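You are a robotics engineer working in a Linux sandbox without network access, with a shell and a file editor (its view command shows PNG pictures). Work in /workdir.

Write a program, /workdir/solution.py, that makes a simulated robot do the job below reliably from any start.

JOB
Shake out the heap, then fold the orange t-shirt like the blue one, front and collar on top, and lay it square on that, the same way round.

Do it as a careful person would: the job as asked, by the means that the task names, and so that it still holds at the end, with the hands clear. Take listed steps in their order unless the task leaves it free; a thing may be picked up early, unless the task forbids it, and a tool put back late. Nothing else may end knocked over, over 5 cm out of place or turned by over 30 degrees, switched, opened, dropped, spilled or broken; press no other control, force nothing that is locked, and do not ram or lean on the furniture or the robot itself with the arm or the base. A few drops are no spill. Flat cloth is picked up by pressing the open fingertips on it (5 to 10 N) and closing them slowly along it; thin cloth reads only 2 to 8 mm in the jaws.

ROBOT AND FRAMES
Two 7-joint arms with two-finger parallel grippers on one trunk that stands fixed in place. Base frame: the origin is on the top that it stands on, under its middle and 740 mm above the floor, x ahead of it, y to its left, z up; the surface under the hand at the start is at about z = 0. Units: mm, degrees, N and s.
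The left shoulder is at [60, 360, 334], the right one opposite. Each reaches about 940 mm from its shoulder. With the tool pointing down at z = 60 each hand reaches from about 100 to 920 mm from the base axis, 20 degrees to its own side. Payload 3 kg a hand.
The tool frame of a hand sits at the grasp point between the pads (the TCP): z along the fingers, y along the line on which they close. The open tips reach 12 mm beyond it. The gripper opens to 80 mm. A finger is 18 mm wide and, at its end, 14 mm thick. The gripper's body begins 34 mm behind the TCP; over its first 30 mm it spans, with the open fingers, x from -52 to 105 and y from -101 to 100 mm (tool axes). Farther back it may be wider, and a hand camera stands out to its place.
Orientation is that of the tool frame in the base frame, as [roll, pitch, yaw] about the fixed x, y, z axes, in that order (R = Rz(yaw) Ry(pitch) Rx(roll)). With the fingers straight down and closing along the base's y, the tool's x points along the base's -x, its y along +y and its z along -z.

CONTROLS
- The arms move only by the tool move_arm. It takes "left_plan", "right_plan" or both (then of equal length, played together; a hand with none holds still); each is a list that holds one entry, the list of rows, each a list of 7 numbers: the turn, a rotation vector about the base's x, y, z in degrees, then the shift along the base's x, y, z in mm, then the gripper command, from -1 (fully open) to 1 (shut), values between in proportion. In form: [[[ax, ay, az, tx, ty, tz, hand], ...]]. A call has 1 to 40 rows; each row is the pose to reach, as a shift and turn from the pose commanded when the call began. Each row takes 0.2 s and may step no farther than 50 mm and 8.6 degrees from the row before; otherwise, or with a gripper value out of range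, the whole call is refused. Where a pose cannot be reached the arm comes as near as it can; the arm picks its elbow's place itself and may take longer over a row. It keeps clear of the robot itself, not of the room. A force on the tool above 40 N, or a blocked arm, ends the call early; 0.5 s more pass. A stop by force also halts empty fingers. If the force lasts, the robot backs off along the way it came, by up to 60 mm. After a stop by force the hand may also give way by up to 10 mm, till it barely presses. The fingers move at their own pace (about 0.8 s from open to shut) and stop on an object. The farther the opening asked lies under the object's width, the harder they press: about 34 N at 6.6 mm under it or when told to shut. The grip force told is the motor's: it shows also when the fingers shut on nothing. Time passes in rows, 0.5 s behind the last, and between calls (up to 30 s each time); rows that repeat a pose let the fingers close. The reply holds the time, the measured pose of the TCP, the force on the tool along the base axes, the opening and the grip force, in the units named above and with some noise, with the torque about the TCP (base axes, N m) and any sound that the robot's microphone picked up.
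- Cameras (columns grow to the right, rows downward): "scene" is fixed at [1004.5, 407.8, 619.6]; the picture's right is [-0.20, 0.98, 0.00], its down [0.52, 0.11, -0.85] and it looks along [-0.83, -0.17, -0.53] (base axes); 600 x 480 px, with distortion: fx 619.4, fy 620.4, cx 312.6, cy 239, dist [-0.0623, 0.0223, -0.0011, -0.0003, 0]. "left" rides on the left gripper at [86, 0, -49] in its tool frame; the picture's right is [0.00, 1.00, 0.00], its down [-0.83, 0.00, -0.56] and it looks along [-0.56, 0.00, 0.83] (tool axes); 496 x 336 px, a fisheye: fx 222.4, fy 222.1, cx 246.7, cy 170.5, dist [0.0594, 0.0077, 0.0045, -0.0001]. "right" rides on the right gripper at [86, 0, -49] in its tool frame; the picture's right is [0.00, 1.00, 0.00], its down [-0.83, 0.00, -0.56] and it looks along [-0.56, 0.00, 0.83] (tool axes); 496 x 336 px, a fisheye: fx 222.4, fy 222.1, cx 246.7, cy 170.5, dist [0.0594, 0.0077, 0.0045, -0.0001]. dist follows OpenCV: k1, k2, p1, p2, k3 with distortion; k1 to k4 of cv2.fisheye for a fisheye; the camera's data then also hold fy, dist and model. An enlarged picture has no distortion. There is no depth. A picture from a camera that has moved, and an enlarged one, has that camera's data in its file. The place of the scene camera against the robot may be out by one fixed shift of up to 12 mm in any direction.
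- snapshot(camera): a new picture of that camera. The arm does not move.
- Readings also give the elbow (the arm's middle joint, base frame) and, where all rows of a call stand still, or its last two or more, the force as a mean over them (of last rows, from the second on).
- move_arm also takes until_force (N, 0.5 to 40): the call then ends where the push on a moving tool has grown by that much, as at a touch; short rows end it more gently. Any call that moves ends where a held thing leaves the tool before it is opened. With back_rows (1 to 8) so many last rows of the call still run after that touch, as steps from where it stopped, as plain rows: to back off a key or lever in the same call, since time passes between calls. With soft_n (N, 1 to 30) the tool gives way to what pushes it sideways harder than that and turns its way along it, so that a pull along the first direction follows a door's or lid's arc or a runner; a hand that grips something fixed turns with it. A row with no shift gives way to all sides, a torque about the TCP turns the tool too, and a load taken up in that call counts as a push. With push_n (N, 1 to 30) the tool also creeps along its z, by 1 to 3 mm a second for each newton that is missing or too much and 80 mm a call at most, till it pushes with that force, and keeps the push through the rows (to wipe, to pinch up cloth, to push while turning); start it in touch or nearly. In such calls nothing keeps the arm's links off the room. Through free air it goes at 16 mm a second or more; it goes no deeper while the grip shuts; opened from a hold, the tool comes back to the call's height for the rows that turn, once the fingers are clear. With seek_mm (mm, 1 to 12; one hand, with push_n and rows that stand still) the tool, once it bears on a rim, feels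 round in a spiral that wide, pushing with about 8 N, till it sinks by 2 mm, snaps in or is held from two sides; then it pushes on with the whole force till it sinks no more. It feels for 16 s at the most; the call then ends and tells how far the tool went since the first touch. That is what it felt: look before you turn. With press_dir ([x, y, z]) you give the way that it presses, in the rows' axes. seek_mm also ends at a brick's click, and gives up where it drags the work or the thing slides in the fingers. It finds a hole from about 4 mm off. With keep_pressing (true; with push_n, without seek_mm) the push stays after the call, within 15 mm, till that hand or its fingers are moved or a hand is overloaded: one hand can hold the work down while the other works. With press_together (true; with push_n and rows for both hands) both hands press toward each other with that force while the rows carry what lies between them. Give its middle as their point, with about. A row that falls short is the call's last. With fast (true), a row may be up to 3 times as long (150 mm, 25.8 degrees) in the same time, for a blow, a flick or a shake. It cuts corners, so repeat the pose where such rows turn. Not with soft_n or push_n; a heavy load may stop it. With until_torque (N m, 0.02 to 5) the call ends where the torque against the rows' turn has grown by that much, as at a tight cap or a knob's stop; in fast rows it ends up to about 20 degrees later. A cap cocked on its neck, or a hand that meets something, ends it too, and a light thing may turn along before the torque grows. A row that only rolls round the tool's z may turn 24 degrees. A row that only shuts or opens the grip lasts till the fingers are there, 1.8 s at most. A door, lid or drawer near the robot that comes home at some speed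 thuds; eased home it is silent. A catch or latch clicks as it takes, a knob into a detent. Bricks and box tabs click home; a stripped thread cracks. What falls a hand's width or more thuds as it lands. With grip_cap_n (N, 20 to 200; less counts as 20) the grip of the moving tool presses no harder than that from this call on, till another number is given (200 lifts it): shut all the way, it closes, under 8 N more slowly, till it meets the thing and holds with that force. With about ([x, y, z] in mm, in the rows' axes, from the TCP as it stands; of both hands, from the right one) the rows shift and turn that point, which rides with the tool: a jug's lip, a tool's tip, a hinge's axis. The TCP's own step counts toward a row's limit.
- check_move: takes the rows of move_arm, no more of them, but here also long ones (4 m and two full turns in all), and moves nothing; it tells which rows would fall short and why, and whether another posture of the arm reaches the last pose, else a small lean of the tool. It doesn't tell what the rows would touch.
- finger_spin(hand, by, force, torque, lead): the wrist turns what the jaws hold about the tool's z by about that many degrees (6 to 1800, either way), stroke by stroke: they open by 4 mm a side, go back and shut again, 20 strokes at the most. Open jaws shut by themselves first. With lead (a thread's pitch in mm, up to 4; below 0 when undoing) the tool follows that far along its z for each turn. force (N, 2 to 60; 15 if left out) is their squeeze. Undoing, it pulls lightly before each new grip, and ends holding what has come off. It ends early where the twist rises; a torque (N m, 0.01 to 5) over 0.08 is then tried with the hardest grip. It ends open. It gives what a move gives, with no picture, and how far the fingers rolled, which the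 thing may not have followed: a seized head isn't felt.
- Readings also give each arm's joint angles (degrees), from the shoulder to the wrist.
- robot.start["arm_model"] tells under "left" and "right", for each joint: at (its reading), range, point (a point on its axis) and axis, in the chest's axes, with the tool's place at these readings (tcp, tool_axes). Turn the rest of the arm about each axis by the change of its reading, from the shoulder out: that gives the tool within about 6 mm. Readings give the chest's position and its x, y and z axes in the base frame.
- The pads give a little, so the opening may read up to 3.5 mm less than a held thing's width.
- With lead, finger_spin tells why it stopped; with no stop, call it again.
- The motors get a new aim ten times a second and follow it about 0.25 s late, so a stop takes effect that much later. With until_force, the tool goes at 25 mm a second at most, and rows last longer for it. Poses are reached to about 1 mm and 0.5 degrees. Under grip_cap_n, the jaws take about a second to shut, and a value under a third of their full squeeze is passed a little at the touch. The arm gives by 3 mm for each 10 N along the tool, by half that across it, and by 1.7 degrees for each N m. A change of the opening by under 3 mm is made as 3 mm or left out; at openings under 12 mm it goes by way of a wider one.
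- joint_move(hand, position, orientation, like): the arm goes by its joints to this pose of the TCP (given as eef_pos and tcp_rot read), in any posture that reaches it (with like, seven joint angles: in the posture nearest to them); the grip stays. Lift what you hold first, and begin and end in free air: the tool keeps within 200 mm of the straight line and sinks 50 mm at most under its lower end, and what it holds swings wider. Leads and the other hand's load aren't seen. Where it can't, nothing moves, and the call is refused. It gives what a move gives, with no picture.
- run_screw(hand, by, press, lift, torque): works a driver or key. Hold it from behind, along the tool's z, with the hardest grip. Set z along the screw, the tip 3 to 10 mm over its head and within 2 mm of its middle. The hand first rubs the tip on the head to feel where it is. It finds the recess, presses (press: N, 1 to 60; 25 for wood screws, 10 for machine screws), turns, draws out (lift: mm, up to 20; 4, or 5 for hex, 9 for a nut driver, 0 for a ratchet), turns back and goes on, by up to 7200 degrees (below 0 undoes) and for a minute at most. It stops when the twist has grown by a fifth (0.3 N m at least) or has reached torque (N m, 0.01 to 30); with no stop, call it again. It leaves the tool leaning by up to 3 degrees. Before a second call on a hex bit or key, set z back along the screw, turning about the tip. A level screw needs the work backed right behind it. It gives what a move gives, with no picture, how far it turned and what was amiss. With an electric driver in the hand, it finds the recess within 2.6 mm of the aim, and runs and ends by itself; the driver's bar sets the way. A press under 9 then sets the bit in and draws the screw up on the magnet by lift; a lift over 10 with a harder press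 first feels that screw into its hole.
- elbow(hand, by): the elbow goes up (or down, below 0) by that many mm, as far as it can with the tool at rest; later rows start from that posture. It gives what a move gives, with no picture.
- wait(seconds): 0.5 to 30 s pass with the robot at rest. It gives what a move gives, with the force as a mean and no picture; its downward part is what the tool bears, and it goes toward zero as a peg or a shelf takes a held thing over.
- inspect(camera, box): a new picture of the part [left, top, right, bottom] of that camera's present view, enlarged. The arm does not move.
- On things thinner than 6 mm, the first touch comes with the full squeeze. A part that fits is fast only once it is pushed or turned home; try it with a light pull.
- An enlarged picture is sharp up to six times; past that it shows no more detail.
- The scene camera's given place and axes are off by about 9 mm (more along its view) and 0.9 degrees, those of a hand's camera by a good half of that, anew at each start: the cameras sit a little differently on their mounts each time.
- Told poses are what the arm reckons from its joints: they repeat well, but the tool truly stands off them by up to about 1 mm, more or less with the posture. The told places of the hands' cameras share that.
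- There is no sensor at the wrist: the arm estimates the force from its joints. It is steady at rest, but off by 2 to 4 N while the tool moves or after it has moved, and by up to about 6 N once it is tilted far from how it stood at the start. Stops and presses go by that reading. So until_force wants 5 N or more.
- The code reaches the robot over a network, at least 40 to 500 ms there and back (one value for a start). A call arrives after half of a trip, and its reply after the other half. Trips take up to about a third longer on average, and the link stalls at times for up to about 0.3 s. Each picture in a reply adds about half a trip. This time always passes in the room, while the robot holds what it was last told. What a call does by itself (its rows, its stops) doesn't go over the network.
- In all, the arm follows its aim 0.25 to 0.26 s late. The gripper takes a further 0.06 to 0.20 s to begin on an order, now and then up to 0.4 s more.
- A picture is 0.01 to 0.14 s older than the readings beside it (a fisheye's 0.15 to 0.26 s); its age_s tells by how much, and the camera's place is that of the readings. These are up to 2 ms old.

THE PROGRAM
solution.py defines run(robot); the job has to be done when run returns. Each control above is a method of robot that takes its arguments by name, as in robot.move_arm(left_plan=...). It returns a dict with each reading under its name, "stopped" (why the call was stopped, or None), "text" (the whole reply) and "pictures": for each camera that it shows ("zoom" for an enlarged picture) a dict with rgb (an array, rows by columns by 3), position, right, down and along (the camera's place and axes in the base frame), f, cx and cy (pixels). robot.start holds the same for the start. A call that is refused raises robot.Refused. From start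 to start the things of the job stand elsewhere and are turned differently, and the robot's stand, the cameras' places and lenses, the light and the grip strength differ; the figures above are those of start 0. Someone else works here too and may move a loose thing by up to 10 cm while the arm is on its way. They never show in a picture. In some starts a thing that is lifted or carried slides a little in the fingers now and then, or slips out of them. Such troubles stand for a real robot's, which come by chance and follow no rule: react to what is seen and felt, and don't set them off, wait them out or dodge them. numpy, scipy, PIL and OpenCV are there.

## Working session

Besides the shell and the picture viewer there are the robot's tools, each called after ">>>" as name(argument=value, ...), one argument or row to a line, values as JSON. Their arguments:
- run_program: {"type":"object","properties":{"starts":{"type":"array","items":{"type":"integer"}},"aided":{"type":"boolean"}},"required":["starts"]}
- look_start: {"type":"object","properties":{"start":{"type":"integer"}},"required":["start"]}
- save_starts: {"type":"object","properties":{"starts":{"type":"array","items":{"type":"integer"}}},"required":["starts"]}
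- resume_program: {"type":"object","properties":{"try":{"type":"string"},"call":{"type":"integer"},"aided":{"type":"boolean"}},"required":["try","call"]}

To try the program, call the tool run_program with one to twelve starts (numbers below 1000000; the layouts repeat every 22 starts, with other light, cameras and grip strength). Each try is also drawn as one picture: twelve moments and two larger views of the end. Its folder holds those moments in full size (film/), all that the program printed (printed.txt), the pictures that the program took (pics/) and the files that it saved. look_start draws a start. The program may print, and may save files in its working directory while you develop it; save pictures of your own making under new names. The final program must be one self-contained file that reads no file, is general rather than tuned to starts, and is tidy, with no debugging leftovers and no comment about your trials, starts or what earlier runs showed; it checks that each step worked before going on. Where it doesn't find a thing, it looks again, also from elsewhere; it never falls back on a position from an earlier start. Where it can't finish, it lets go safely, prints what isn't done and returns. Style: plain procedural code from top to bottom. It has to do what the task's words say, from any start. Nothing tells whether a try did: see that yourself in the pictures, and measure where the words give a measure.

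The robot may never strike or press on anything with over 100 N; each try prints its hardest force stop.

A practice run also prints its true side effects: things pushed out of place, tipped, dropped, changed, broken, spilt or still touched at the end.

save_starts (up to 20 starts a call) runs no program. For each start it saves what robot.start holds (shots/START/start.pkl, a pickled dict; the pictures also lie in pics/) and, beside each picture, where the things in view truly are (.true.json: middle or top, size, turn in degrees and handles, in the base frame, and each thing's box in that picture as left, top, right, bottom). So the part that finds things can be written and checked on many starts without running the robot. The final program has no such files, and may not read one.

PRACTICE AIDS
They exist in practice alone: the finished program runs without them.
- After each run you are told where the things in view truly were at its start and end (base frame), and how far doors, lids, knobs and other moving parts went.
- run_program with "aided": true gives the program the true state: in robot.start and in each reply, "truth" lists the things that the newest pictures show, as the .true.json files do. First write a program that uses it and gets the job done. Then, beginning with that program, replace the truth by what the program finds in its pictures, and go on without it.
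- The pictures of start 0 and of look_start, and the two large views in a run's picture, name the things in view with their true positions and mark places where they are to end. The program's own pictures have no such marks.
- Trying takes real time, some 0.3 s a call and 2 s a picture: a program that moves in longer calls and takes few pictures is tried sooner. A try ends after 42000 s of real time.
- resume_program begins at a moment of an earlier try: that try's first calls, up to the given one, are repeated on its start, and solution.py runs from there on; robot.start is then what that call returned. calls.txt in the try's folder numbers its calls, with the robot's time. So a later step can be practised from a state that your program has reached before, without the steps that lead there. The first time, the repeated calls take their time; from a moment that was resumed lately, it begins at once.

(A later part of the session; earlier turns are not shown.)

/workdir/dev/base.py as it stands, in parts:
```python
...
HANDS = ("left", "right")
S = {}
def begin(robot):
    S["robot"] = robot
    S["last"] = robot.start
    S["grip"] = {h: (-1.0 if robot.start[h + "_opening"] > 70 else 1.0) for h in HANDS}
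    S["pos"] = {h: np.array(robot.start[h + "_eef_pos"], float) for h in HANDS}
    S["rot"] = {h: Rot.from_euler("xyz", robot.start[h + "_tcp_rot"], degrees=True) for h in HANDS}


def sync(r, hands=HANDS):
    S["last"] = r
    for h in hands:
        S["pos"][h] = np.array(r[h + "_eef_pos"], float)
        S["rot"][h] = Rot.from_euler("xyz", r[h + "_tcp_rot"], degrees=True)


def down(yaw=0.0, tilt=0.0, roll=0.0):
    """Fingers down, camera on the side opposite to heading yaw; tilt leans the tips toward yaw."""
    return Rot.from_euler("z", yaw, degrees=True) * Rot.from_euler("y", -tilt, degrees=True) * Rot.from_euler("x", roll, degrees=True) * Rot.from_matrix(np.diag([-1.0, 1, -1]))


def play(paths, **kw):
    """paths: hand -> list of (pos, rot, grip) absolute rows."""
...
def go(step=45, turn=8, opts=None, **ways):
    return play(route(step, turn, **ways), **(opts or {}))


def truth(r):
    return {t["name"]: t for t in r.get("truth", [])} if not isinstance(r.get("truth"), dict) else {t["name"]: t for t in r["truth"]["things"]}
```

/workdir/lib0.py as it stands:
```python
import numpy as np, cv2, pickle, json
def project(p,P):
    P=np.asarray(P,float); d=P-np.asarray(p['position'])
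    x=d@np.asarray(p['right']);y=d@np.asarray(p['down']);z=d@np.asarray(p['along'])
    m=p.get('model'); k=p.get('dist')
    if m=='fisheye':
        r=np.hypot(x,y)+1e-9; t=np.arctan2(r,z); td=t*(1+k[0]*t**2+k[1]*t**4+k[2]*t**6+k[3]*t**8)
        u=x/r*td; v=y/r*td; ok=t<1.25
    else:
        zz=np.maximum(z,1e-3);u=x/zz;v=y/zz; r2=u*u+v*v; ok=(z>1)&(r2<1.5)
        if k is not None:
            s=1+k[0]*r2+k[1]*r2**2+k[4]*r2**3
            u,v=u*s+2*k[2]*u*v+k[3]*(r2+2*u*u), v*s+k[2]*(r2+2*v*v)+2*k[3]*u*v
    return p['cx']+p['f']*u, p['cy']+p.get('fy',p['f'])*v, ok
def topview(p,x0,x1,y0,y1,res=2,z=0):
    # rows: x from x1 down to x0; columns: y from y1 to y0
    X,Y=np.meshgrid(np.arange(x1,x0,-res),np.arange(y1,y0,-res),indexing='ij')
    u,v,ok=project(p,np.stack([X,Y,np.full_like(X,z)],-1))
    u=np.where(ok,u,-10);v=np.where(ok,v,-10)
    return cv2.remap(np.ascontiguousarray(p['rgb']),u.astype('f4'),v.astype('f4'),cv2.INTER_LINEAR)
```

>>> run_program(
  starts=[0],
  aided=true,
)

```text
start 0: the program ran to its end; ended at 20 s after 10 calls; force stops 0; side effects: toddler tee is still touched; picture: runs/003_start0/film.png
truly, at the start (base frame, mm): orange t-shirt middle [400.0, 246.0, 33.0], its own corners (two of the hem, then the upper outer ends) [[334.0, 166.0, 3.0], [413.0, 207.0, 1.0], [496.0, 218.0, 4.0], [322.0, 308.0, 1.0]], the middle of its top edge [459.0, 328.0, 11.0], 23% lying open; folded blue t-shirt middle [537.0, -4.0, 30.0], turned 136.0 degrees; folded yellow t-shirt middle [536.0, -12.0, 10.0], turned 133.0 degrees
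truly, at the end (base frame, mm): orange t-shirt middle [398.0, 245.0, 512.0], its own corners (two of the hem, then the upper outer ends) [[397.0, 200.0, 448.0], [397.0, 237.0, 501.0], [458.0, 261.0, 392.0], [363.0, 183.0, 397.0]], the middle of its top edge [392.0, 342.0, 433.0], 14% lying open; folded blue t-shirt middle [537.0, -4.0, 30.0], turned 136.0 degrees; folded yellow t-shirt middle [536.0, -12.0, 10.0], turned 133.0 degrees
, 19.7, 161.7, -19.6, 9.8, 32.8]
left_elbow: [192.0, 346.1, 633.0]
right_eef_pos: [450.9, -299.3, 349.8]
right_tcp_rot: [180.0, -0.2, -180.0]
right_wrist_force: [0.0, -0.6, 0.2]
right_mean force: [-0.07, -0.66, 0.2]
right_torque: [0.19, -0.1, -0.11]
right_opening: 80.1
right_finger_force: 0.1
right_joint angles: [13.5, -27.6, -4.2, 143.7, -2.1, 64.0, 10.6]
right_elbow: [-10.0, -383.0, 652.2]
left joints allow a turn about the tool's z of: [280.0, -150.0]
chest position: [0.1, -0.0, 334.1]
chest axes: [[1.0, 0.0, 0.0], [0.0, 1.0, 0.0], [0.0, 0.0, 1.0]] 84.82773113250732
time: 15.1
left_eef_pos: [399.9, 246.0, 600.2]
left_tcp_rot: [-180.0, 0.0, -179.9]
left_wrist_force: [-1.2, -0.5, -0.2]
left_torque: [0.03, -0.23, 0.09]
left_opening: 5.2
left_finger_force: 33.7
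left_joint angles: [-9.6, -32.7, 17.6, 108.5, 9.6, 102.8, 7.6]
left_elbow: [-39.0, 318.0, 642.0]
right_eef_pos: [450.9, -299.3, 349.9]
right_tcp_rot: [180.0, -0.2, -180.0]
right_wrist_force: [0.1, -0.9, 0.0]
right_torque: [0.21, -0.06, -0.13]
right_opening: 80.1
right_finger_force: 0.1
right_joint angles: [13.4, -27.6, -4.2, 143.7, -2.1, 64.0, 10.6]
right_elbow: [-10.0, -383.0, 652.2]
left joints allow a turn about the tool's z of: [310.0, -200.0]
chest position: [0.1, -0.0, 334.1]
chest axes: [[1.0, 0.0, 0.0], [0.0, 1.0, -0.0001], [0.0, 0.0001, 1.0]] 107.60949969291687
[{'name': 'orange t-shirt', 'centre': [398.0, 245.0, 512.0], 'corners': [[388.0, 343.0, 433.0], [318.0, 243.0, 413.0], [380.0, 158.0, 466.0], [473.0, 257.0, 407.0]], 'top_z': 633.0, 'own_corners': [[397.0, 200.0, 448.0], [397.0, 237.0, 501.0], [459.0, 259.0, 392.0], [356.0, 182.0, 397.0]], 'lies_open': 0.15, 'neck': [398.0, 341.0, 433.0]}, {'name': 'folded blue t-shirt', 'centre': [537.0, -4.0, 30.0], 'size': [180.0, 199.0, 20.0], 'yaw': 136.0, 'tilt': 0, 'foot_top_z': [20.0, 41.0]}]
[{'name': 'orange t-shirt', 'centre': [398.0, 246.0, 512.0], 'corners': [[472.0, 261.0, 399.0], [383.0, 344.0, 433.0], [319.0, 239.0, 413.0], [392.0, 161.0, 473.0]], 'top_z': 633.0, 'own_corners': [[397.0, 200.0, 448.0], [397.0, 237.0, 501.0], [458.0, 261.0, 392.0], [363.0, 184.0, 397.0]], 'lies_open': 0.14, 'neck': [392.0, 342.0, 433.0]}, {'name': 'folded blue t-shirt', 'centre': [537.0, -4.0, 30.0], 'size': [180.0, 199.0, 20.0], 'yaw': 136.0, 'tilt': 0, 'foot_top_z': [20.0, 41.0]}, {'name': 'folded yellow t-shirt', 'centre': [536.0, -12.0, 10.0], 'size': [180.0, 199.0, 20.0], 'yaw': 133.0, 'tilt': 0, 'foot_top_z': [-2.0, 22.0]}]
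taken 139.8510663509369
```

```bash
cd /workdir; ls runs/003_start0 runs/003_start0/*/; cat runs/003_start0/calls.txt | cut -c1-300; head -90 runs/003_start0/printed.txt | cut -c1-600
```

```text
runs/003_start0:
calls.txt
film
film.png
pics
printed.txt
solution.py

runs/003_start0/film/:
00_0s.png
01_0s.png
02_6s.png
03_6s.png
04_6s.png
05_12s.png
06_12s.png
07_15s.png
08_15s.png
09_15s.png
10_20s.png
11_20s.png

runs/003_start0/pics/:
000_left.json
000_left.png
000_right.json
000_right.png
000_scene.json
000_scene.png
002_right.json
002_right.png
003_zoom.json
003_zoom.png
010_scene.json
010_scene.png
012_right.json
012_right.png
1 2.2 s move_arm
2 2.4 s snapshot
3 2.6 s inspect
4 5.8 s move_arm
5 8.7 s move_arm
6 11.9 s move_arm
7 15.1 s move_arm
8 15.2 s snapshot
9 19.4 s move_arm
10 19.6 s snapshot
<class 'list'> [{'name': 'orange t-shirt', 'centre': [400.0, 246.0, 33.0], 'corners': [[457.0, 334.0, 3.0], [311.0, 322.0, 10.0], [360.0, 144.0, 7.0], [495.0, 205.0, 14.0]], 'top_z': 117.0, 'own_corners': [[334.0, 166.0, 3.0], [413.0, 207.0, 1.0], [496.0, 218.0, 4.0], [322.0, 308.0, 1.0]], 'lies_open': 0.23, 'neck': [459.0, 328.0, 11.0]}, {'name': 'folded blue t-shirt', 'centre': [537.0, -4.0, 30.0], 'size': [180.0, 199.0, 20.0], 'yaw': 136.0, 'tilt': 0, 'foot_top_z': [20.0, 41.0]}, {'name': 'folded yellow t-shirt', 'centre': [536.0, -12.0, 10.0], 'size': [180.0, 199.0, 20.0], 'yaw': 133.0, 't
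['Refused', 'start']
time: 2.2
left_eef_pos: [439.3, 508.1, 347.6]
left_tcp_rot: [-180.0, 0.0, 180.0]
left_wrist_force: [0.0, 0.4, -0.2]
left_torque: [-0.02, -0.03, -0.03]
left_opening: 80.1
left_finger_force: 0.2
left_joint angles: [-20.9, -25.3, -0.4, 142.2, -0.2, 63.1, -21.1]
left_elbow: [2.9, 339.0, 655.0]
right_eef_pos: [626.4, -53.8, 250.2]
right_tcp_rot: [-180.0, -29.8, 180.0]
right_wrist_force: [0.1, 0.1, -0.8]
right_torque: [-0.06, 0.0, 0.04]
right_opening: 80.1
right_finger_force: 0.1
right_joint angles: [22.1, 40.7, 3.4, 68.9, 10.1, 97.7, 24.2]
right_elbow: [307.0, -254.0, 520.0]
right joints allow a turn about the tool's z of: [100.0, -250.0]
chest position: [0.1, -0.0, 334.1]
chest axes: [[1.0, 0.0, 0.0], [0.0, 1.0, 0.0], [0.0, 0.0, 1.0]] ['stopped', 'text', 'time', 'left_eef_pos', 'left_tcp_rot', 'left_wrist_force', 'left_torque', 'left_opening', 'left_finger_force', 'left_joint angles', 'left_elbow', 'right_eef_pos', 'right_tcp_rot', 'right_wrist_force', 'right_torque', 'right_opening', 'right_finger_force', 'right_joint angles', 'right_elbow', "right joints allow a turn about the tool's z of", 'chest position', 'chest axes', 'truth', 'pictures'] [] 1.8395915031433105
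taken ['right'] 2.931022882461548
2.23 times; it has an f, cx and cy of its own {'position': array([575.4, -54.2, 334.5]), 'right': array([1.3e-03, 1.0e+00, 6.0e-04]), 'down': array([ 0.9972, -0.0013,  0.0755]), 'along': array([ 7.550e-02,  5.000e-04, -9.972e-01]), 'f': 495.6, 'cx': 238.7, 'cy': 249.3, 'age_s': 0.169, 'rgb': (496, 496, 3)} 3.914520025253296
time: 5.8
left_eef_pos: [400.8, 247.1, 250.4]
left_tcp_rot: [-180.0, 0.0, -179.9]
left_wrist_force: [0.3, 0.0, 0.9]
left_torque: [-0.12, 0.05, -0.04]
left_opening: 80.1
left_finger_force: 0.1
left_joint angles: [-2.8, -28.8, 22.2, 158.6, 13.9, 49.2, 7.8]
left_elbow: [-23.9, 325.3, 647.9]
right_eef_pos: [450.9, -299.3, 349.7]
right_tcp_rot: [180.0, -0.2, -180.0]
right_wrist_force: [0.1, 0.1, 0.6]
right_torque: [0.16, -0.08, -0.07]
right_opening: 80.1
right_finger_force: 0.0
right_joint angles: [13.5, -27.6, -4.2, 143.7, -2.1, 64.0, 10.6]
right_elbow: [-10.0, -383.0, 652.2]
left joints allow a turn about the tool's z of: [270.0, -140.0]
right joints allow a turn about the tool's z of: [160.0, -270.0]
chest position: [0.1, -0.0, 334.1]
chest axes: [[1.0, 0.0, 0.0], [0.0, 1.0, 0.0], [0.0, 0.0, 1.0]] 6.623244285583496
time: 8.7
left_eef_pos: [400.5, 246.6, 60.2]
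left_tcp_rot: [-180.0, 0.0, 180.0]
left_wrist_force: [-0.2, -1.2, -0.4]
left_torque: [0.17, 0.1, 0.04]
left_opening: 80.1
left_finger_force: 0.0
left_joint angles: [-6.3, 9.6, 19.8, 161.7, -19.6, 9.7, 32.5]
left_elbow: [192.2, 347.1, 632.9]
right_eef_pos: [450.9, -299.3, 349.8]
right_tcp_rot: [180.0, -0.2, -180.0]
right_wrist_force: [-0.1, -0.6, 0.1]
right_torque: [0.2, -0.1, -0.08]
right_opening: 80.1
right_finger_force: 0.1
right_joint angles: [13.5, -27.6, -4.2, 143.7, -2.1, 64.1, 10.6]
right_elbow: [-10.0, -383.0, 652.2]
left joints allow a turn about the tool's z of: [280.0, -150.0]
chest position: [0.1, -0.0, 334.1]
chest axes: [[1.0, 0.0, 0.0], [0.0, 1.0, 0.0], [0.0, 0.0, 1.0]] 30.356349229812622
time: 11.9
left_eef_pos: [400.3, 246.0, 60.3]
left_tcp_rot: [-180.0, 0.0, -179.9]
left_wrist_force: [-0.9, -0.3, 0.0]
left_mean force: [-0.9, -0.25, 0.02]
left_torque: [0.03, -0.01, 0.05]
left_opening: 5.2
left_finger_force: 33.8
left_joint angles: [-6.1, 9.7, 19.7, 161.7, -19.6, 9.8, 32.8]
left_elbow: [192.0, 346.1, 633.0]
right_eef_pos: [450.9, -299.3, 349.8]
right_tcp_rot: [180.0, -0.2, -180.0]
right_wrist_force: [0.0, -0.6, 0.2]
right_mean force: [-0.07, -0.66, 0.2]
right_torque: [0.19, -0.1, -0.11]
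right_opening: 80.1
right_finger_force: 0.1
right_joint angles: [13.5, -27.6, -4.2, 143.7, -2.1, 64.0, 10.6]
right_elbow: [-10.0, -383.0, 652.2]
left joints allow a turn about the tool's z of: [280.0, -150.0]
chest position: [0.1, -0.0, 334.1]
chest axes: [[1.0, 0.0, 0.0], [0.0, 1.0, 0.0], [0.0, 0.0, 1.0]] 84.82773113250732
time: 15.1
left_eef_pos: [399.9, 246.0, 600.2]
left_tcp_rot: [-180.0, 0.0, -179.9]
```

View /workdir/runs/003_start0/film.png

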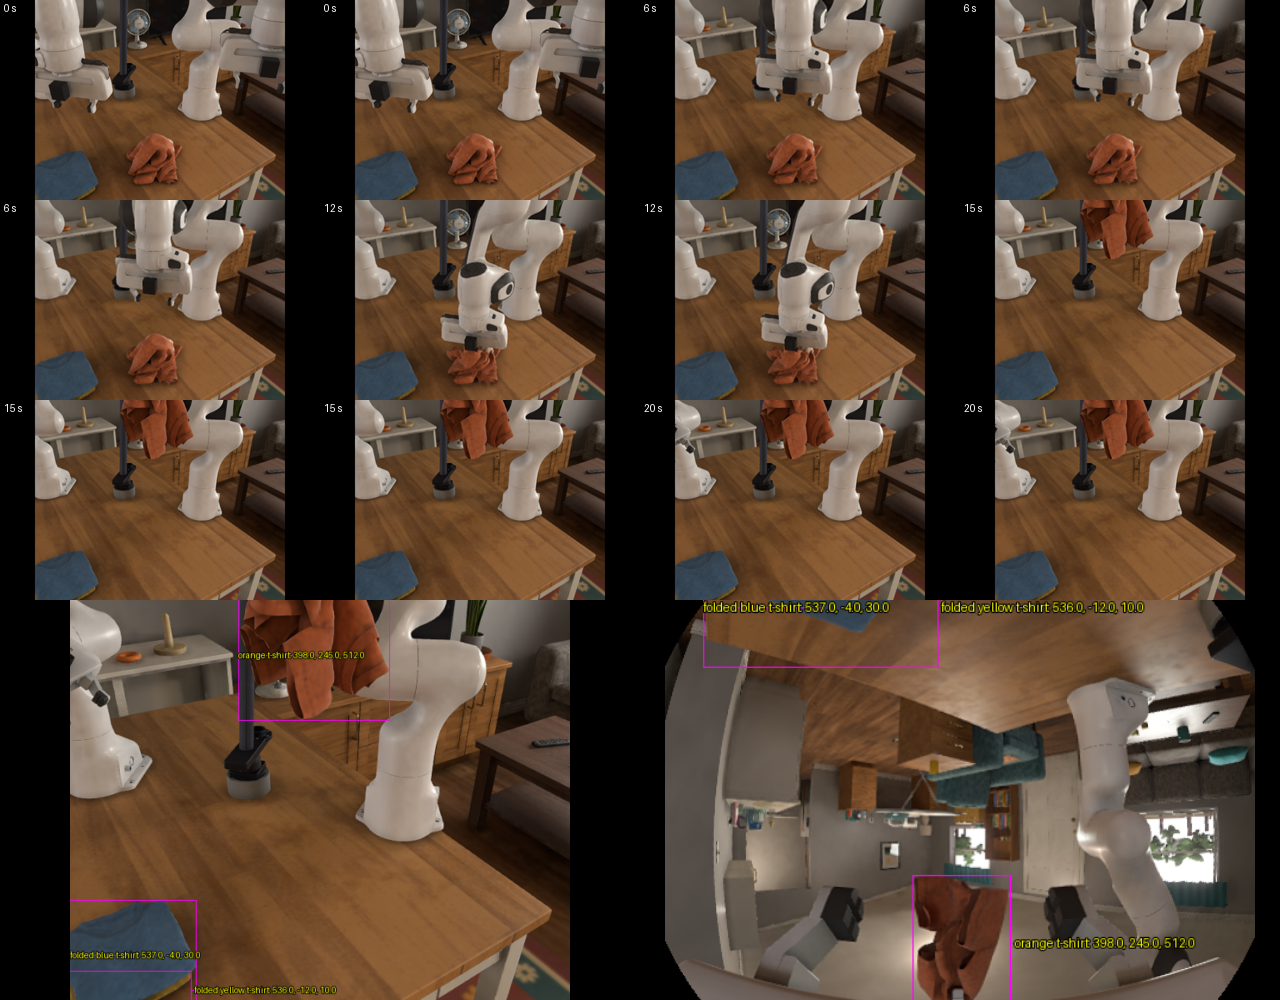

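View /workdir/runs/003_start0/pics/003_zoom.png

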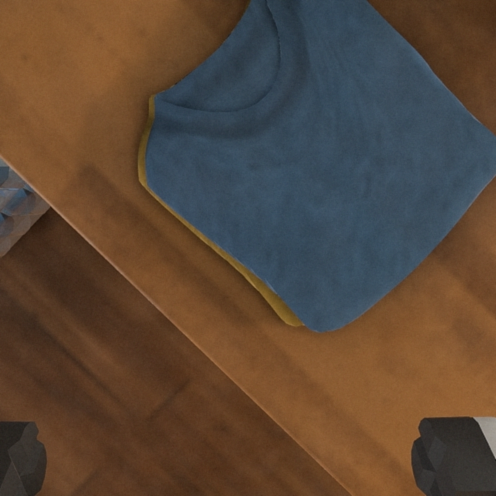

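View /workdir/runs/003_start0/pics/012_right.png

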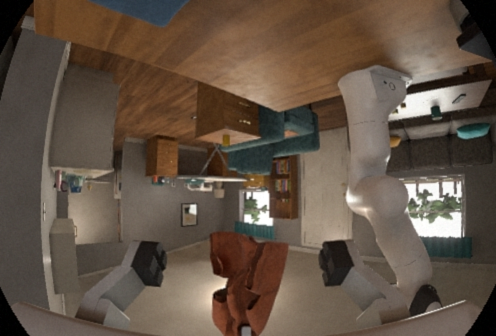

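```bash
cd /workdir; which gcc g++ cc clang tcc rustc go; python3 -c "import numba" ; python3 -c "import matplotlib"; python3 -c "
import json,pickle,numpy as np
from lib0 import *
from PIL import Image
ims=[]
for i in [3,19,14,1,12,7]:
    d=pickle.load(open(f'shots/{i}/start.pkl','rb'))
    im=None
    for c in ['scene','left','right']:
        t=topview(d['pictures'][c],-600,900,-800,800,2.5)
        if im is None: im=t
        else:
            m=(im.sum(2)==0)|((im.max(2).astype(int)-im.min(2)<45)&(t.sum(2)>0))
            im[m]=t[m]
    for x in range(-600,900,100):
        cv2.line(im,(0,int((900-x)/2.5)),(640,int((900-x)/2.5)),(255,255,255) if x==0 else (120,120,120),1)
    for y in range(-800,800,100):
        cv2.line(im,(int((800-y)/2.5),0),(int((800-y)/2.5),600),(255,255,255) if y==0 else (120,120,120),1)
    cv2.putText(im,str(i),(5,20),0,.7,(255,255,0),2)
    ims.append(im)
Image.fromarray(np.vstack([np.hstack(ims[k*3:k*3+3]) for k in range(2)])).save('/tmp/m.png')
"
```

```text
which: no gcc in (/usr/local/sbin:/usr/local/bin:/usr/sbin:/usr/bin:/sbin:/bin)
which: no g++ in (/usr/local/sbin:/usr/local/bin:/usr/sbin:/usr/bin:/sbin:/bin)
which: no cc in (/usr/local/sbin:/usr/local/bin:/usr/sbin:/usr/bin:/sbin:/bin)
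which: no clang in (/usr/local/sbin:/usr/local/bin:/usr/sbin:/usr/bin:/sbin:/bin)
which: no tcc in (/usr/local/sbin:/usr/local/bin:/usr/sbin:/usr/bin:/sbin:/bin)
which: no rustc in (/usr/local/sbin:/usr/local/bin:/usr/sbin:/usr/bin:/sbin:/bin)
which: no go in (/usr/local/sbin:/usr/local/bin:/usr/sbin:/usr/bin:/sbin:/bin)
Traceback (most recent call last):
  File "<string>", line 1, in <module>
    import numba
ModuleNotFoundError: No module named 'numba'
Traceback (most recent call last):
  File "<string>", line 1, in <module>
    import matplotlib
ModuleNotFoundError: No module named 'matplotlib'
```

View /tmp/m.png

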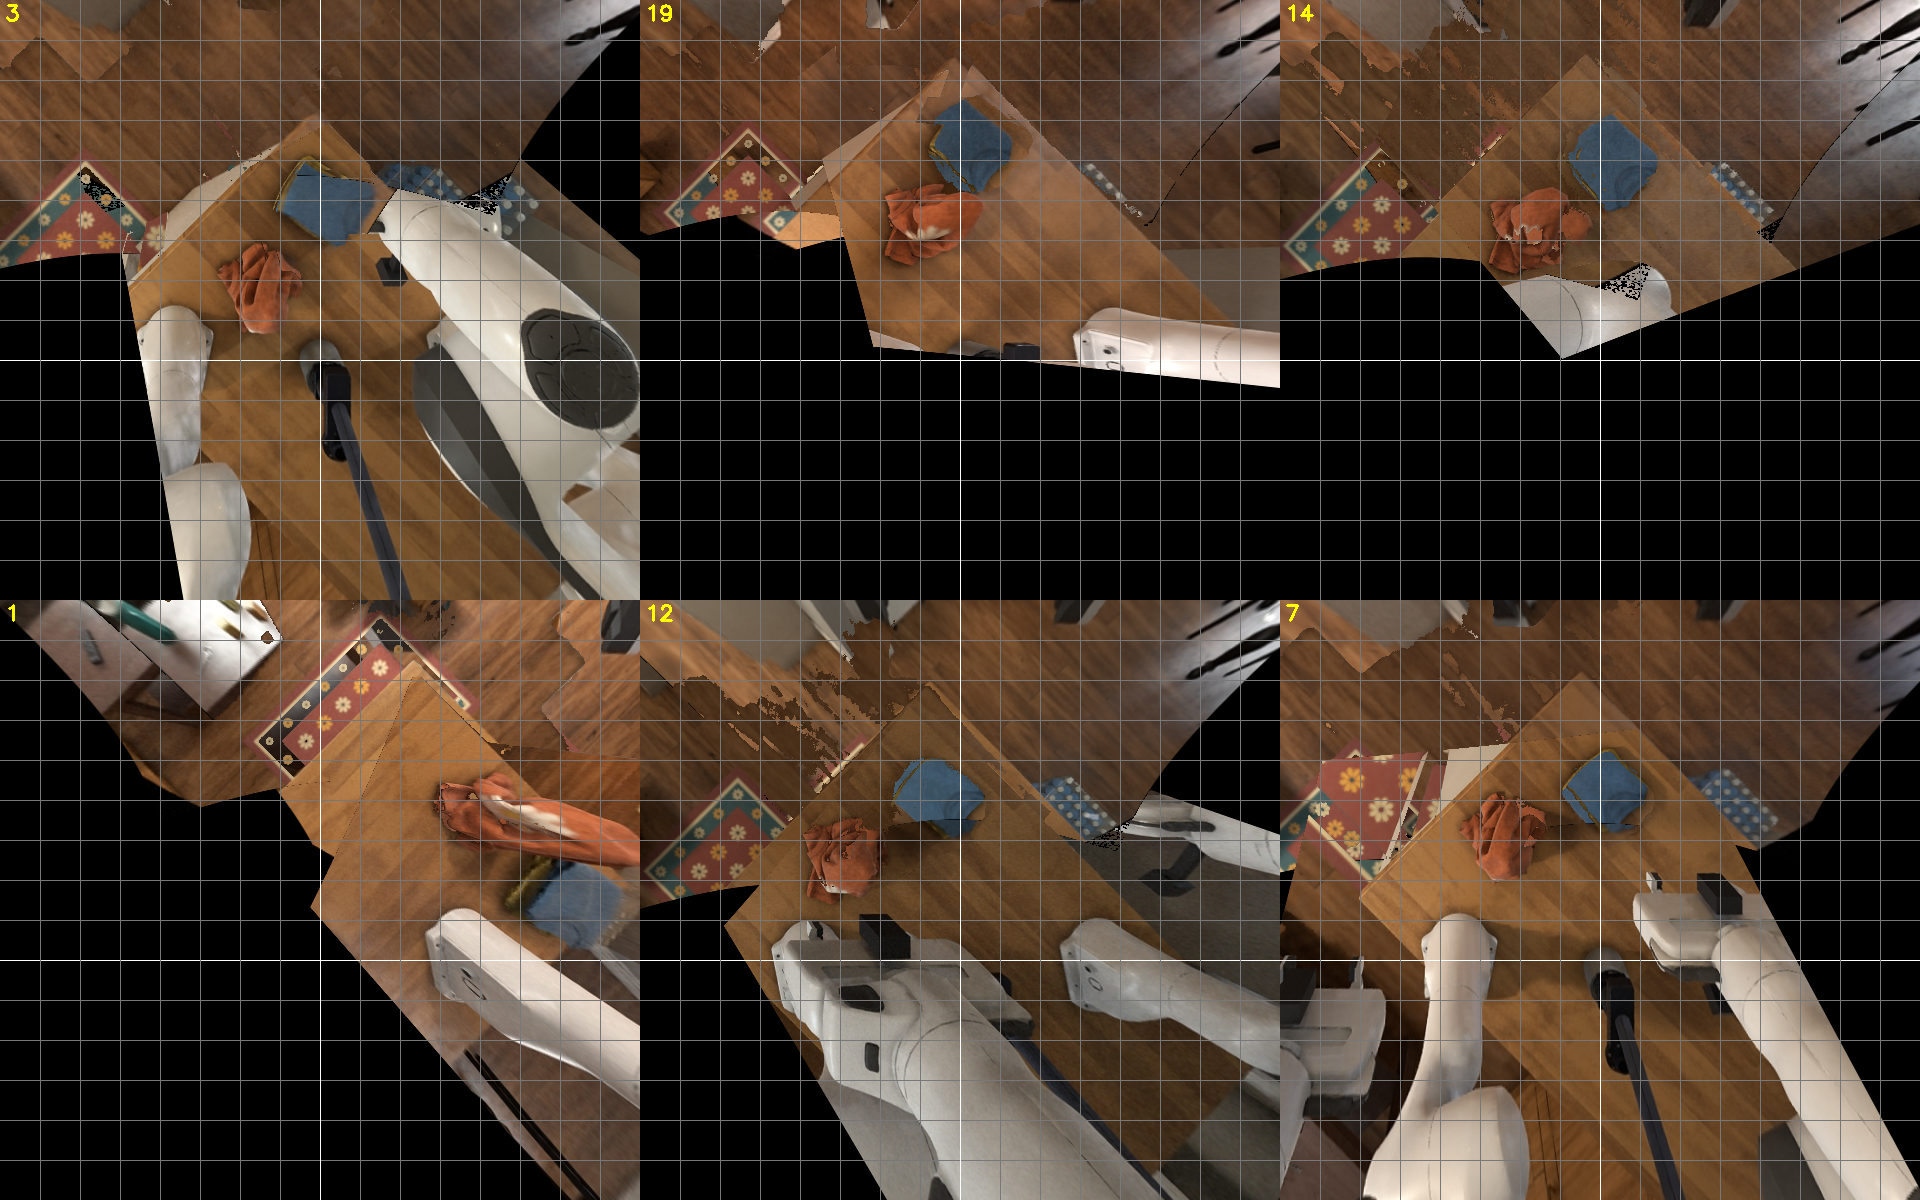

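```bash
cd /workdir; cat >> dev/base.py <<'E'


def project(p, P):
    d = np.asarray(P, float) - np.asarray(p["position"])
    x, y, z = d @ np.asarray(p["right"]), d @ np.asarray(p["down"]), d @ np.asarray(p["along"])
    k = p.get("dist")
    if p.get("model") == "fisheye":
        r = np.hypot(x, y) + 1e-9
        t = np.arctan2(r, z)
        td = t * (1 + k[0] * t**2 + k[1] * t**4 + k[2] * t**6 + k[3] * t**8)
        u, v, ok = x / r * td, y / r * td, t < 1.1
    else:
        u, v = x / np.maximum(z, 1e-3), y / np.maximum(z, 1e-3)
        r2 = u * u + v * v
        ok = (z > 1) & (r2 < 2.5)
        if k is not None:
            s = 1 + k[0] * r2 + k[1] * r2**2 + k[4] * r2**3
            u, v = u * s + 2 * k[2] * u * v + k[3] * (r2 + 2 * u * u), v * s + k[2] * (r2 + 2 * v * v) + 2 * k[3] * u * v
    u, v = p["cx"] + p["f"] * u, p["cy"] + p.get("fy", p["f"]) * v
    h, w = p["rgb"].shape[:2]
    return u, v, ok & (u >= 0) & (v >= 0) & (u <= w - 1) & (v <= h - 1)


T0 = time.time()


def log(tag, r=None):
    r = r or S["last"]
    o = truth(r).get("orange t-shirt", {})
    print(f"[{tag}] t={r['time']} real={time.time()-T0:.0f}", *[f"{h[0]}:{r[h+'_eef_pos']} op {r[h+'_opening']} F {r[h+'_wrist_force']}" for h in HANDS])
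    if o:
        print("     own", [[int(v) for v in c] for c in o["own_corners"]], "neck", o["neck"], "open", o["lies_open"], "top", o["top_z"], flush=True)
    return o


def snap(cam, tag=""):
    r = S["robot"].snapshot(camera=cam)
    S["last"] = r
    return r["pictures"][cam], log("snap " + cam + " " + tag, r)
E
cat > dev/e2.py <<'E'
def pinch(h, xy, yaw, z=10.5, g0=-0.3):
    go(**{h: [([*xy, 80], down(yaw), g0), ([*xy, 25],), ([*xy, 14],), ([*xy, z],), ([*xy, z],)]})
    log("pressed")
    go(**{h: [(None, None, 1)]})
    log("shut")


def shake(hs, amp=70, n=3):
    rows = {h: [(S["pos"][h] + [0, 0, d], S["rot"][h], S["grip"][h]) for d in [amp, -amp] * n + [0, 0]] for h in hs}
    play(rows, fast=True)


def run(robot):
    begin(robot)
    o = log("start")
    c = o["centre"]
    go(left=[([c[0], c[1], 200],), ([c[0], c[1], 75],)], right=[([400, -350, 300], down(90, -15))])
    go(left=[(None, None, 1)])
    go(left=[([c[0], c[1], 400],), ([400, -80, 400],)])
    log("lifted")
    shake(["left"])
    _, o = snap("scene", "shaken")
    go(left=[([400, -80, 260],), ([400, 0, 150],), ([400, 150, 60],)], right=[([400, -200, 300], down(90, -15))])
    _, o = snap("right", "laid")
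    P = np.array(o["own_corners"]); k = np.argmin(P[:, 1]); tip = P[k]
    d = S["pos"]["left"][:2] - tip[:2]; d /= np.linalg.norm(d)
    print("corner", k)
    pinch("right", tip[:2] + 12 * d, np.degrees(np.arctan2(d[1], d[0])))
    go(left=[(None, None, -1), ([400, 150, 200],), ([400, 450, 300], down(-90, -15))])
    go(right=[([400, -100, 300], down(90)), ([400, 150, 660], down(60, 20))])
    log("lifted2")
    shake(["right"])
    _, o = snap("scene", "shaken2")
    go(right=[([400, 150, 540],), ([400, 50, 400],), ([400, -250, 150], down(90))], left=[([400, 450, 300],), ([400, 450, 300],), ([400, 220, 300],)])
    _, o = snap("left", "laid2")
    P = np.array(o["own_corners"]); k = np.argmax(P[:, 1]); tip = P[k]
    d = S["pos"]["right"][:2] - tip[:2]; d /= np.linalg.norm(d)
    print("corner", k)
    pinch("left", tip[:2] + 12 * d, np.degrees(np.arctan2(d[1], d[0])))
    go(left=[([450, 200, 450], down(-90, 20))], right=[([450, -200, 450], down(90, 20))])
    log("both")
    r = go(step=10, left=[([450, 330, 450],)], right=[([450, -330, 450],)], opts=dict(until_force=5))
    log("stretched")
    sync(r)
    y = (S["pos"]["left"][1] - S["pos"]["right"][1]) / 2 - 10
    go(left=[([500, y, 450],)], right=[([500, -y, 450],)])
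    shake(["left", "right"], 50, 2)
    _, o = snap("scene", "diag")
    go(left=[([600, y, 380],), ([550, y, 250],), ([280, y, 40],)], right=[([600, -y, 380],), ([550, -y, 250],), ([280, -y, 40],)])
    log("down")
    go(left=[(None, None, -0.3), ([280, y + 30, 150],), ([400, 450, 300], down(0))], right=[(None, None, -0.3), ([280, -y - 30, 150],), ([480, 0, 420], down(0, -30))])
    snap("right", "top")
    robot.inspect(camera="right", box=[90, 10, 400, 320])
    snap("scene")
E
cat dev/base.py dev/e2.py > solution.py
```

```text
(no output)
```

>>> run_program(
  starts=[10,32],
  aided=true,
)

```text
start 10: the program crashed; ended at 14 s after 5 calls; force stops 0; side effects: toddler tee is still touched; picture: runs/004_start10/film.png
truly, at the start (base frame, mm): orange t-shirt middle [363.0, 434.0, 33.0], its own corners (two of the hem, then the upper outer ends) [[416.0, 344.0, 3.0], [404.0, 433.0, 1.0], [422.0, 515.0, 4.0], [277.0, 381.0, 1.0]], the middle of its top edge [305.0, 517.0, 11.0], 23% lying open; folded blue t-shirt middle [584.0, 299.0, 30.0], turned 175.0 degrees; folded yellow t-shirt middle [589.0, 294.0, 10.0], turned 172.0 degrees
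truly, at the end (base frame, mm): orange t-shirt middle [396.0, -78.0, 290.0], its own corners (two of the hem, then the upper outer ends) [[476.0, -83.0, 237.0], [423.0, -22.0, 254.0], [350.0, -22.0, 170.0], [428.0, -128.0, 165.0]], the middle of its top edge [383.0, -154.0, 213.0], 16% lying open
[start] t=0.0 real=0 l:[342.7, 515.6, 352.9] op 80.0 F [0.0, 0.0, 0.0] r:[596.3, 34.3, 342.9] op 80.0 F [0.0, 0.0, 0.0]
     own [[416, 344, 3], [404, 433, 1], [422, 515, 4], [277, 381, 1]] neck [305.0, 517.0, 11.0] open 0.23 top 117.0
[lifted] t=11.3 real=139 l:[399.4, -79.7, 400.0] op 4.3 F [0.1, -1.5, 0.7] r:[400.0, -349.8, 299.2] op 80.0 F [-0.9, 2.6, -0.5]
     own [[471, -83, 241], [428, -14, 258], [338, -39, 170], [426, -131, 167]] neck [353.0, -160.0, 215.0] open 0.15 top 420.0
Traceback (most recent call last):
  File "solution.py", line 142, in run
    _, o = snap("scene", "shaken")
           ~~~~^^^^^^^^^^^^^^^^^^^
  File "solution.py", line 120, in snap
    return r["pictures"][cam], log("snap " + cam + " " + tag, r)
                               ~~~^^^^^^^^^^^^^^^^^^^^^^^^^^^^^^
  File "solution.py", line 111, in log
    print(f"[{tag}] t={r['time']} real={time.time()-T0:.0f}", *[f"{h[0]}:{r[h+'_eef_pos']} op {r[h+'_opening']} F {r[h+'_wrist_force']}" for h in HANDS])
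                       ~^^^^^^^^
KeyError: 'time'

start 32: the program crashed; ended at 14 s after 5 calls; force stops 0; side effects: toddler tee is still touched; picture: runs/004_start32/film.png
truly, at the start (base frame, mm): orange t-shirt middle [363.0, 434.0, 33.0], its own corners (two of the hem, then the upper outer ends) [[416.0, 344.0, 3.0], [404.0, 433.0, 1.0], [422.0, 515.0, 4.0], [277.0, 381.0, 1.0]], the middle of its top edge [305.0, 517.0, 11.0], 23% lying open; folded blue t-shirt middle [584.0, 299.0, 30.0], turned 175.0 degrees; folded yellow t-shirt middle [589.0, 294.0, 10.0], turned 172.0 degrees
truly, at the end (base frame, mm): orange t-shirt middle [393.0, -86.0, 290.0], its own corners (two of the hem, then the upper outer ends) [[473.0, -88.0, 234.0], [422.0, -29.0, 249.0], [320.0, -80.0, 169.0], [417.0, -127.0, 164.0]], the middle of its top edge [378.0, -165.0, 218.0], 16% lying open
[start] t=0.0 real=0 l:[336.2, 478.1, 338.8] op 80.0 F [0.0, 0.0, 0.0] r:[511.1, 59.9, 331.8] op 80.0 F [0.0, 0.0, 0.0]
     own [[416, 344, 3], [404, 433, 1], [422, 515, 4], [277, 381, 1]] neck [305.0, 517.0, 11.0] open 0.23 top 117.0
[lifted] t=11.6 real=137 l:[399.5, -79.9, 399.7] op 4.3 F [0.4, 0.4, -1.3] r:[399.5, -350.0, 300.0] op 80.0 F [-0.4, 0.8, 0.6]
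     own [[471, -86, 241], [434, -19, 254], [329, -51, 173], [419, -129, 167]] neck [366.0, -161.0, 216.0] open 0.15 top 418.0
Traceback (most recent call last):
  File "solution.py", line 142, in run
    _, o = snap("scene", "shaken")
           ~~~~^^^^^^^^^^^^^^^^^^^
  File "solution.py", line 120, in snap
    return r["pictures"][cam], log("snap " + cam + " " + tag, r)
                               ~~~^^^^^^^^^^^^^^^^^^^^^^^^^^^^^^
  File "solution.py", line 111, in log
    print(f"[{tag}] t={r['time']} real={time.time()-T0:.0f}", *[f"{h[0]}:{r[h+'_eef_pos']} op {r[h+'_opening']} F {r[h+'_wrist_force']}" for h in HANDS])
                       ~^^^^^^^^
KeyError: 'time'
```

```bash
cd /workdir; ls -la --time-style=full-iso runs/004_start10 runs/004_start32; cat runs/004_start10/calls.txt
```

```text
runs/004_start10:
total 1016
drwxr-xr-x 4 agent agent    4096 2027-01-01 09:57:58.765428156 +0000 .
drwxr-xr-x 6 agent agent    4096 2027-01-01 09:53:50.721416298 +0000 ..
-rw-r--r-- 1 agent agent      88 1970-01-01 00:00:00.000000000 +0000 calls.txt
drwxr-xr-x 2 agent agent    4096 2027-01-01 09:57:58.757428155 +0000 film
-rw-r--r-- 1 agent agent 1005738 1970-01-01 00:00:00.000000000 +0000 film.png
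drwxr-xr-x 2 agent agent    4096 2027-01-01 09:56:53.341976921 +0000 pics
-rw-r--r-- 1 agent agent    1265 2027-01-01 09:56:53.353425029 +0000 printed.txt
-rw-r--r-- 1 agent agent    7308 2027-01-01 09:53:50.725530872 +0000 solution.py

runs/004_start32:
total 1056
drwxr-xr-x 4 agent agent    4096 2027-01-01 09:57:43.441427423 +0000 .
drwxr-xr-x 6 agent agent    4096 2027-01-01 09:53:50.721416298 +0000 ..
-rw-r--r-- 1 agent agent      88 1970-01-01 00:00:00.000000000 +0000 calls.txt
drwxr-xr-x 2 agent agent    4096 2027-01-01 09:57:43.437427423 +0000 film
-rw-r--r-- 1 agent agent 1046187 1970-01-01 00:00:00.000000000 +0000 film.png
drwxr-xr-x 2 agent agent    4096 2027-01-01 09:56:41.430640372 +0000 pics
-rw-r--r-- 1 agent agent    1264 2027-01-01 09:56:41.441424459 +0000 printed.txt
-rw-r--r-- 1 agent agent    7308 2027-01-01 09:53:48.046402299 +0000 solution.py
1 3.7 s move_arm
2 6.4 s move_arm
3 11.3 s move_arm
4 14.0 s move_arm
5 14.2 s snapshot
```

```bash
cd /workdir; python3 - <<'E'
s=open('dev/base.py').read()
s=s.replace('''    r = r or S["last"]
    o = truth(r).get("orange t-shirt", {})
''','''    o = truth(r or S["last"]).get("orange t-shirt", {})
    r = S["last"]
''').replace('''    r = S["robot"].snapshot(camera=cam)
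    S["last"] = r
''','''    r = S["robot"].snapshot(camera=cam)
''')
open('dev/base.py','w').write(s)
E
cat > dev/mock.py <<'E'
import sys,pickle,json,runpy,copy,numpy as np
from scipy.spatial.transform import Rotation as Rot
class Refused(Exception): pass
class M:
    Refused=Refused
    def __init__(s,i):
        s.start=pickle.load(open(f'/workdir/shots/{i}/start.pkl','rb'))
        T={}
        for c in ['scene','left','right']:
            for t in json.load(open(f'/workdir/shots/{i}/pics/000_{c}.true.json'))['things']: T[t['name']]=t
        s.start['truth']=list(T.values()); s.r=dict(s.start); s.r['pictures']={}
    def move_arm(s,left_plan=None,right_plan=None,fast=False,**kw):
        n=None
        for h,p in (('left',left_plan),('right',right_plan)):
            if p is None: continue
            json.dumps(p)
            a=np.array(p[0]); assert 1<=len(a)<=40 and a.shape[1]==7 and n in (None,len(a)); n=len(a)
            assert np.abs(a[:,6]).max()<=1
            b=np.vstack([np.zeros(7),a]); k=3 if fast else 1
            assert np.linalg.norm(np.diff(b[:,3:6],axis=0),axis=1).max()<=50*k,'step'
            R=Rot.from_rotvec(b[:,:3],degrees=True)
            assert np.degrees((R[1:]*R[:-1].inv()).magnitude()).max()<=8.6*k,'turn'
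            s.r[h+'_eef_pos']=[round(float(v),1) for v in np.array(s.r[h+'_eef_pos'])+a[-1,3:6]]
            s.r[h+'_tcp_rot']=list((R[-1]*Rot.from_euler('xyz',s.r[h+'_tcp_rot'],degrees=True)).as_euler('xyz',degrees=True))
            s.r[h+'_opening']=max(4,40*(1-a[-1,6]))
        s.r['time']=round(s.r['time']+.2*n+.8,1)
        return dict(s.r)
    def wait(s,seconds): return dict(s.r)
    def elbow(s,hand,by): return dict(s.r)
    def check_move(s,**k): return {'text':'','stopped':None}
    def snapshot(s,camera): return {'text':'taken','stopped':None,'truth':s.start['truth'],'pictures':{camera:s.start['pictures'][camera]}}
    def inspect(s,camera,box): return {'text':'taken','stopped':None,'truth':s.start['truth'],'pictures':{'zoom':s.start['pictures']['scene']}}
if __name__=='__main__':
    runpy.run_path('/workdir/solution.py')['run'](M(int(sys.argv[1])))
E
cat dev/base.py dev/e2.py > solution.py; python3 dev/mock.py 10 | grep -v own | cut -c1-120
```

```text
[start] t=0.0 real=0 l:[342.7, 515.6, 352.9] op 80.0 F [0.0, 0.0, 0.0] r:[596.3, 34.3, 342.9] op 80.0 F [0.0, 0.0, 0.0]
[lifted] t=9.6 real=0 l:[400.0, -80.0, 400.0] op 4 F [0.0, 0.0, 0.0] r:[400.0, -350.0, 300.0] op 80.0 F [0.0, 0.0, 0.0]
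[snap scene shaken] t=12.0 real=0 l:[400.0, -80.0, 400.0] op 4 F [0.0, 0.0, 0.0] r:[400.0, -350.0, 300.0] op 80.0 F [0.0
[snap right laid] t=15.2 real=0 l:[400.0, 150.0, 60.0] op 4 F [0.0, 0.0, 0.0] r:[400.0, -200.0, 300.0] op 80.0 F [0.0, 0
corner 0
[pressed] t=21.4 real=0 l:[400.0, 150.0, 60.0] op 4 F [0.0, 0.0, 0.0] r:[415.0, 332.0, 10.5] op 52.0 F [0.0, 0.0, 0.0]
[shut] t=22.4 real=0 l:[400.0, 150.0, 60.0] op 4 F [0.0, 0.0, 0.0] r:[415.0, 332.0, 10.5] op 4 F [0.0, 0.0, 0.0]
[lifted2] t=33.8 real=0 l:[400.0, 450.0, 300.0] op 80.0 F [0.0, 0.0, 0.0] r:[400.0, 150.0, 660.0] op 4 F [0.0, 0.0, 0.0]
[snap scene shaken2] t=36.2 real=0 l:[400.0, 450.0, 300.0] op 80.0 F [0.0, 0.0, 0.0] r:[400.0, 150.0, 660.0] op 4 F [0.0
[snap left laid2] t=40.2 real=0 l:[400.0, 220.0, 300.0] op 80.0 F [0.0, 0.0, 0.0] r:[400.0, -250.0, 150.0] op 4 F [0.0, 
corner 2
[pressed] t=43.6 real=0 l:[421.7, 503.0, 10.5] op 52.0 F [0.0, 0.0, 0.0] r:[400.0, -250.0, 150.0] op 4 F [0.0, 0.0, 0.0]
[shut] t=44.6 real=0 l:[421.7, 503.0, 10.5] op 4 F [0.0, 0.0, 0.0] r:[400.0, -250.0, 150.0] op 4 F [0.0, 0.0, 0.0]
[both] t=47.8 real=0 l:[450.0, 200.0, 450.0] op 4 F [0.0, 0.0, 0.0] r:[450.0, -200.0, 450.0] op 4 F [0.0, 0.0, 0.0]
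[stretched] t=51.2 real=0 l:[450.0, 330.0, 450.0] op 4 F [0.0, 0.0, 0.0] r:[450.0, -330.0, 450.0] op 4 F [0.0, 0.0, 0.0]
[snap scene diag] t=54.4 real=0 l:[500.0, 320.0, 450.0] op 4 F [0.0, 0.0, 0.0] r:[500.0, -320.0, 450.0] op 4 F [0.0, 0.0
[snap right top] t=62.4 real=0 l:[400.0, 450.0, 300.0] op 52.0 F [0.0, 0.0, 0.0] r:[480.0, 0.0, 420.0] op 52.0 F [0.0, 0
[snap scene ] t=62.4 real=0 l:[400.0, 450.0, 300.0] op 52.0 F [0.0, 0.0, 0.0] r:[480.0, 0.0, 420.0] op 52.0 F [0.0, 0.0,
```

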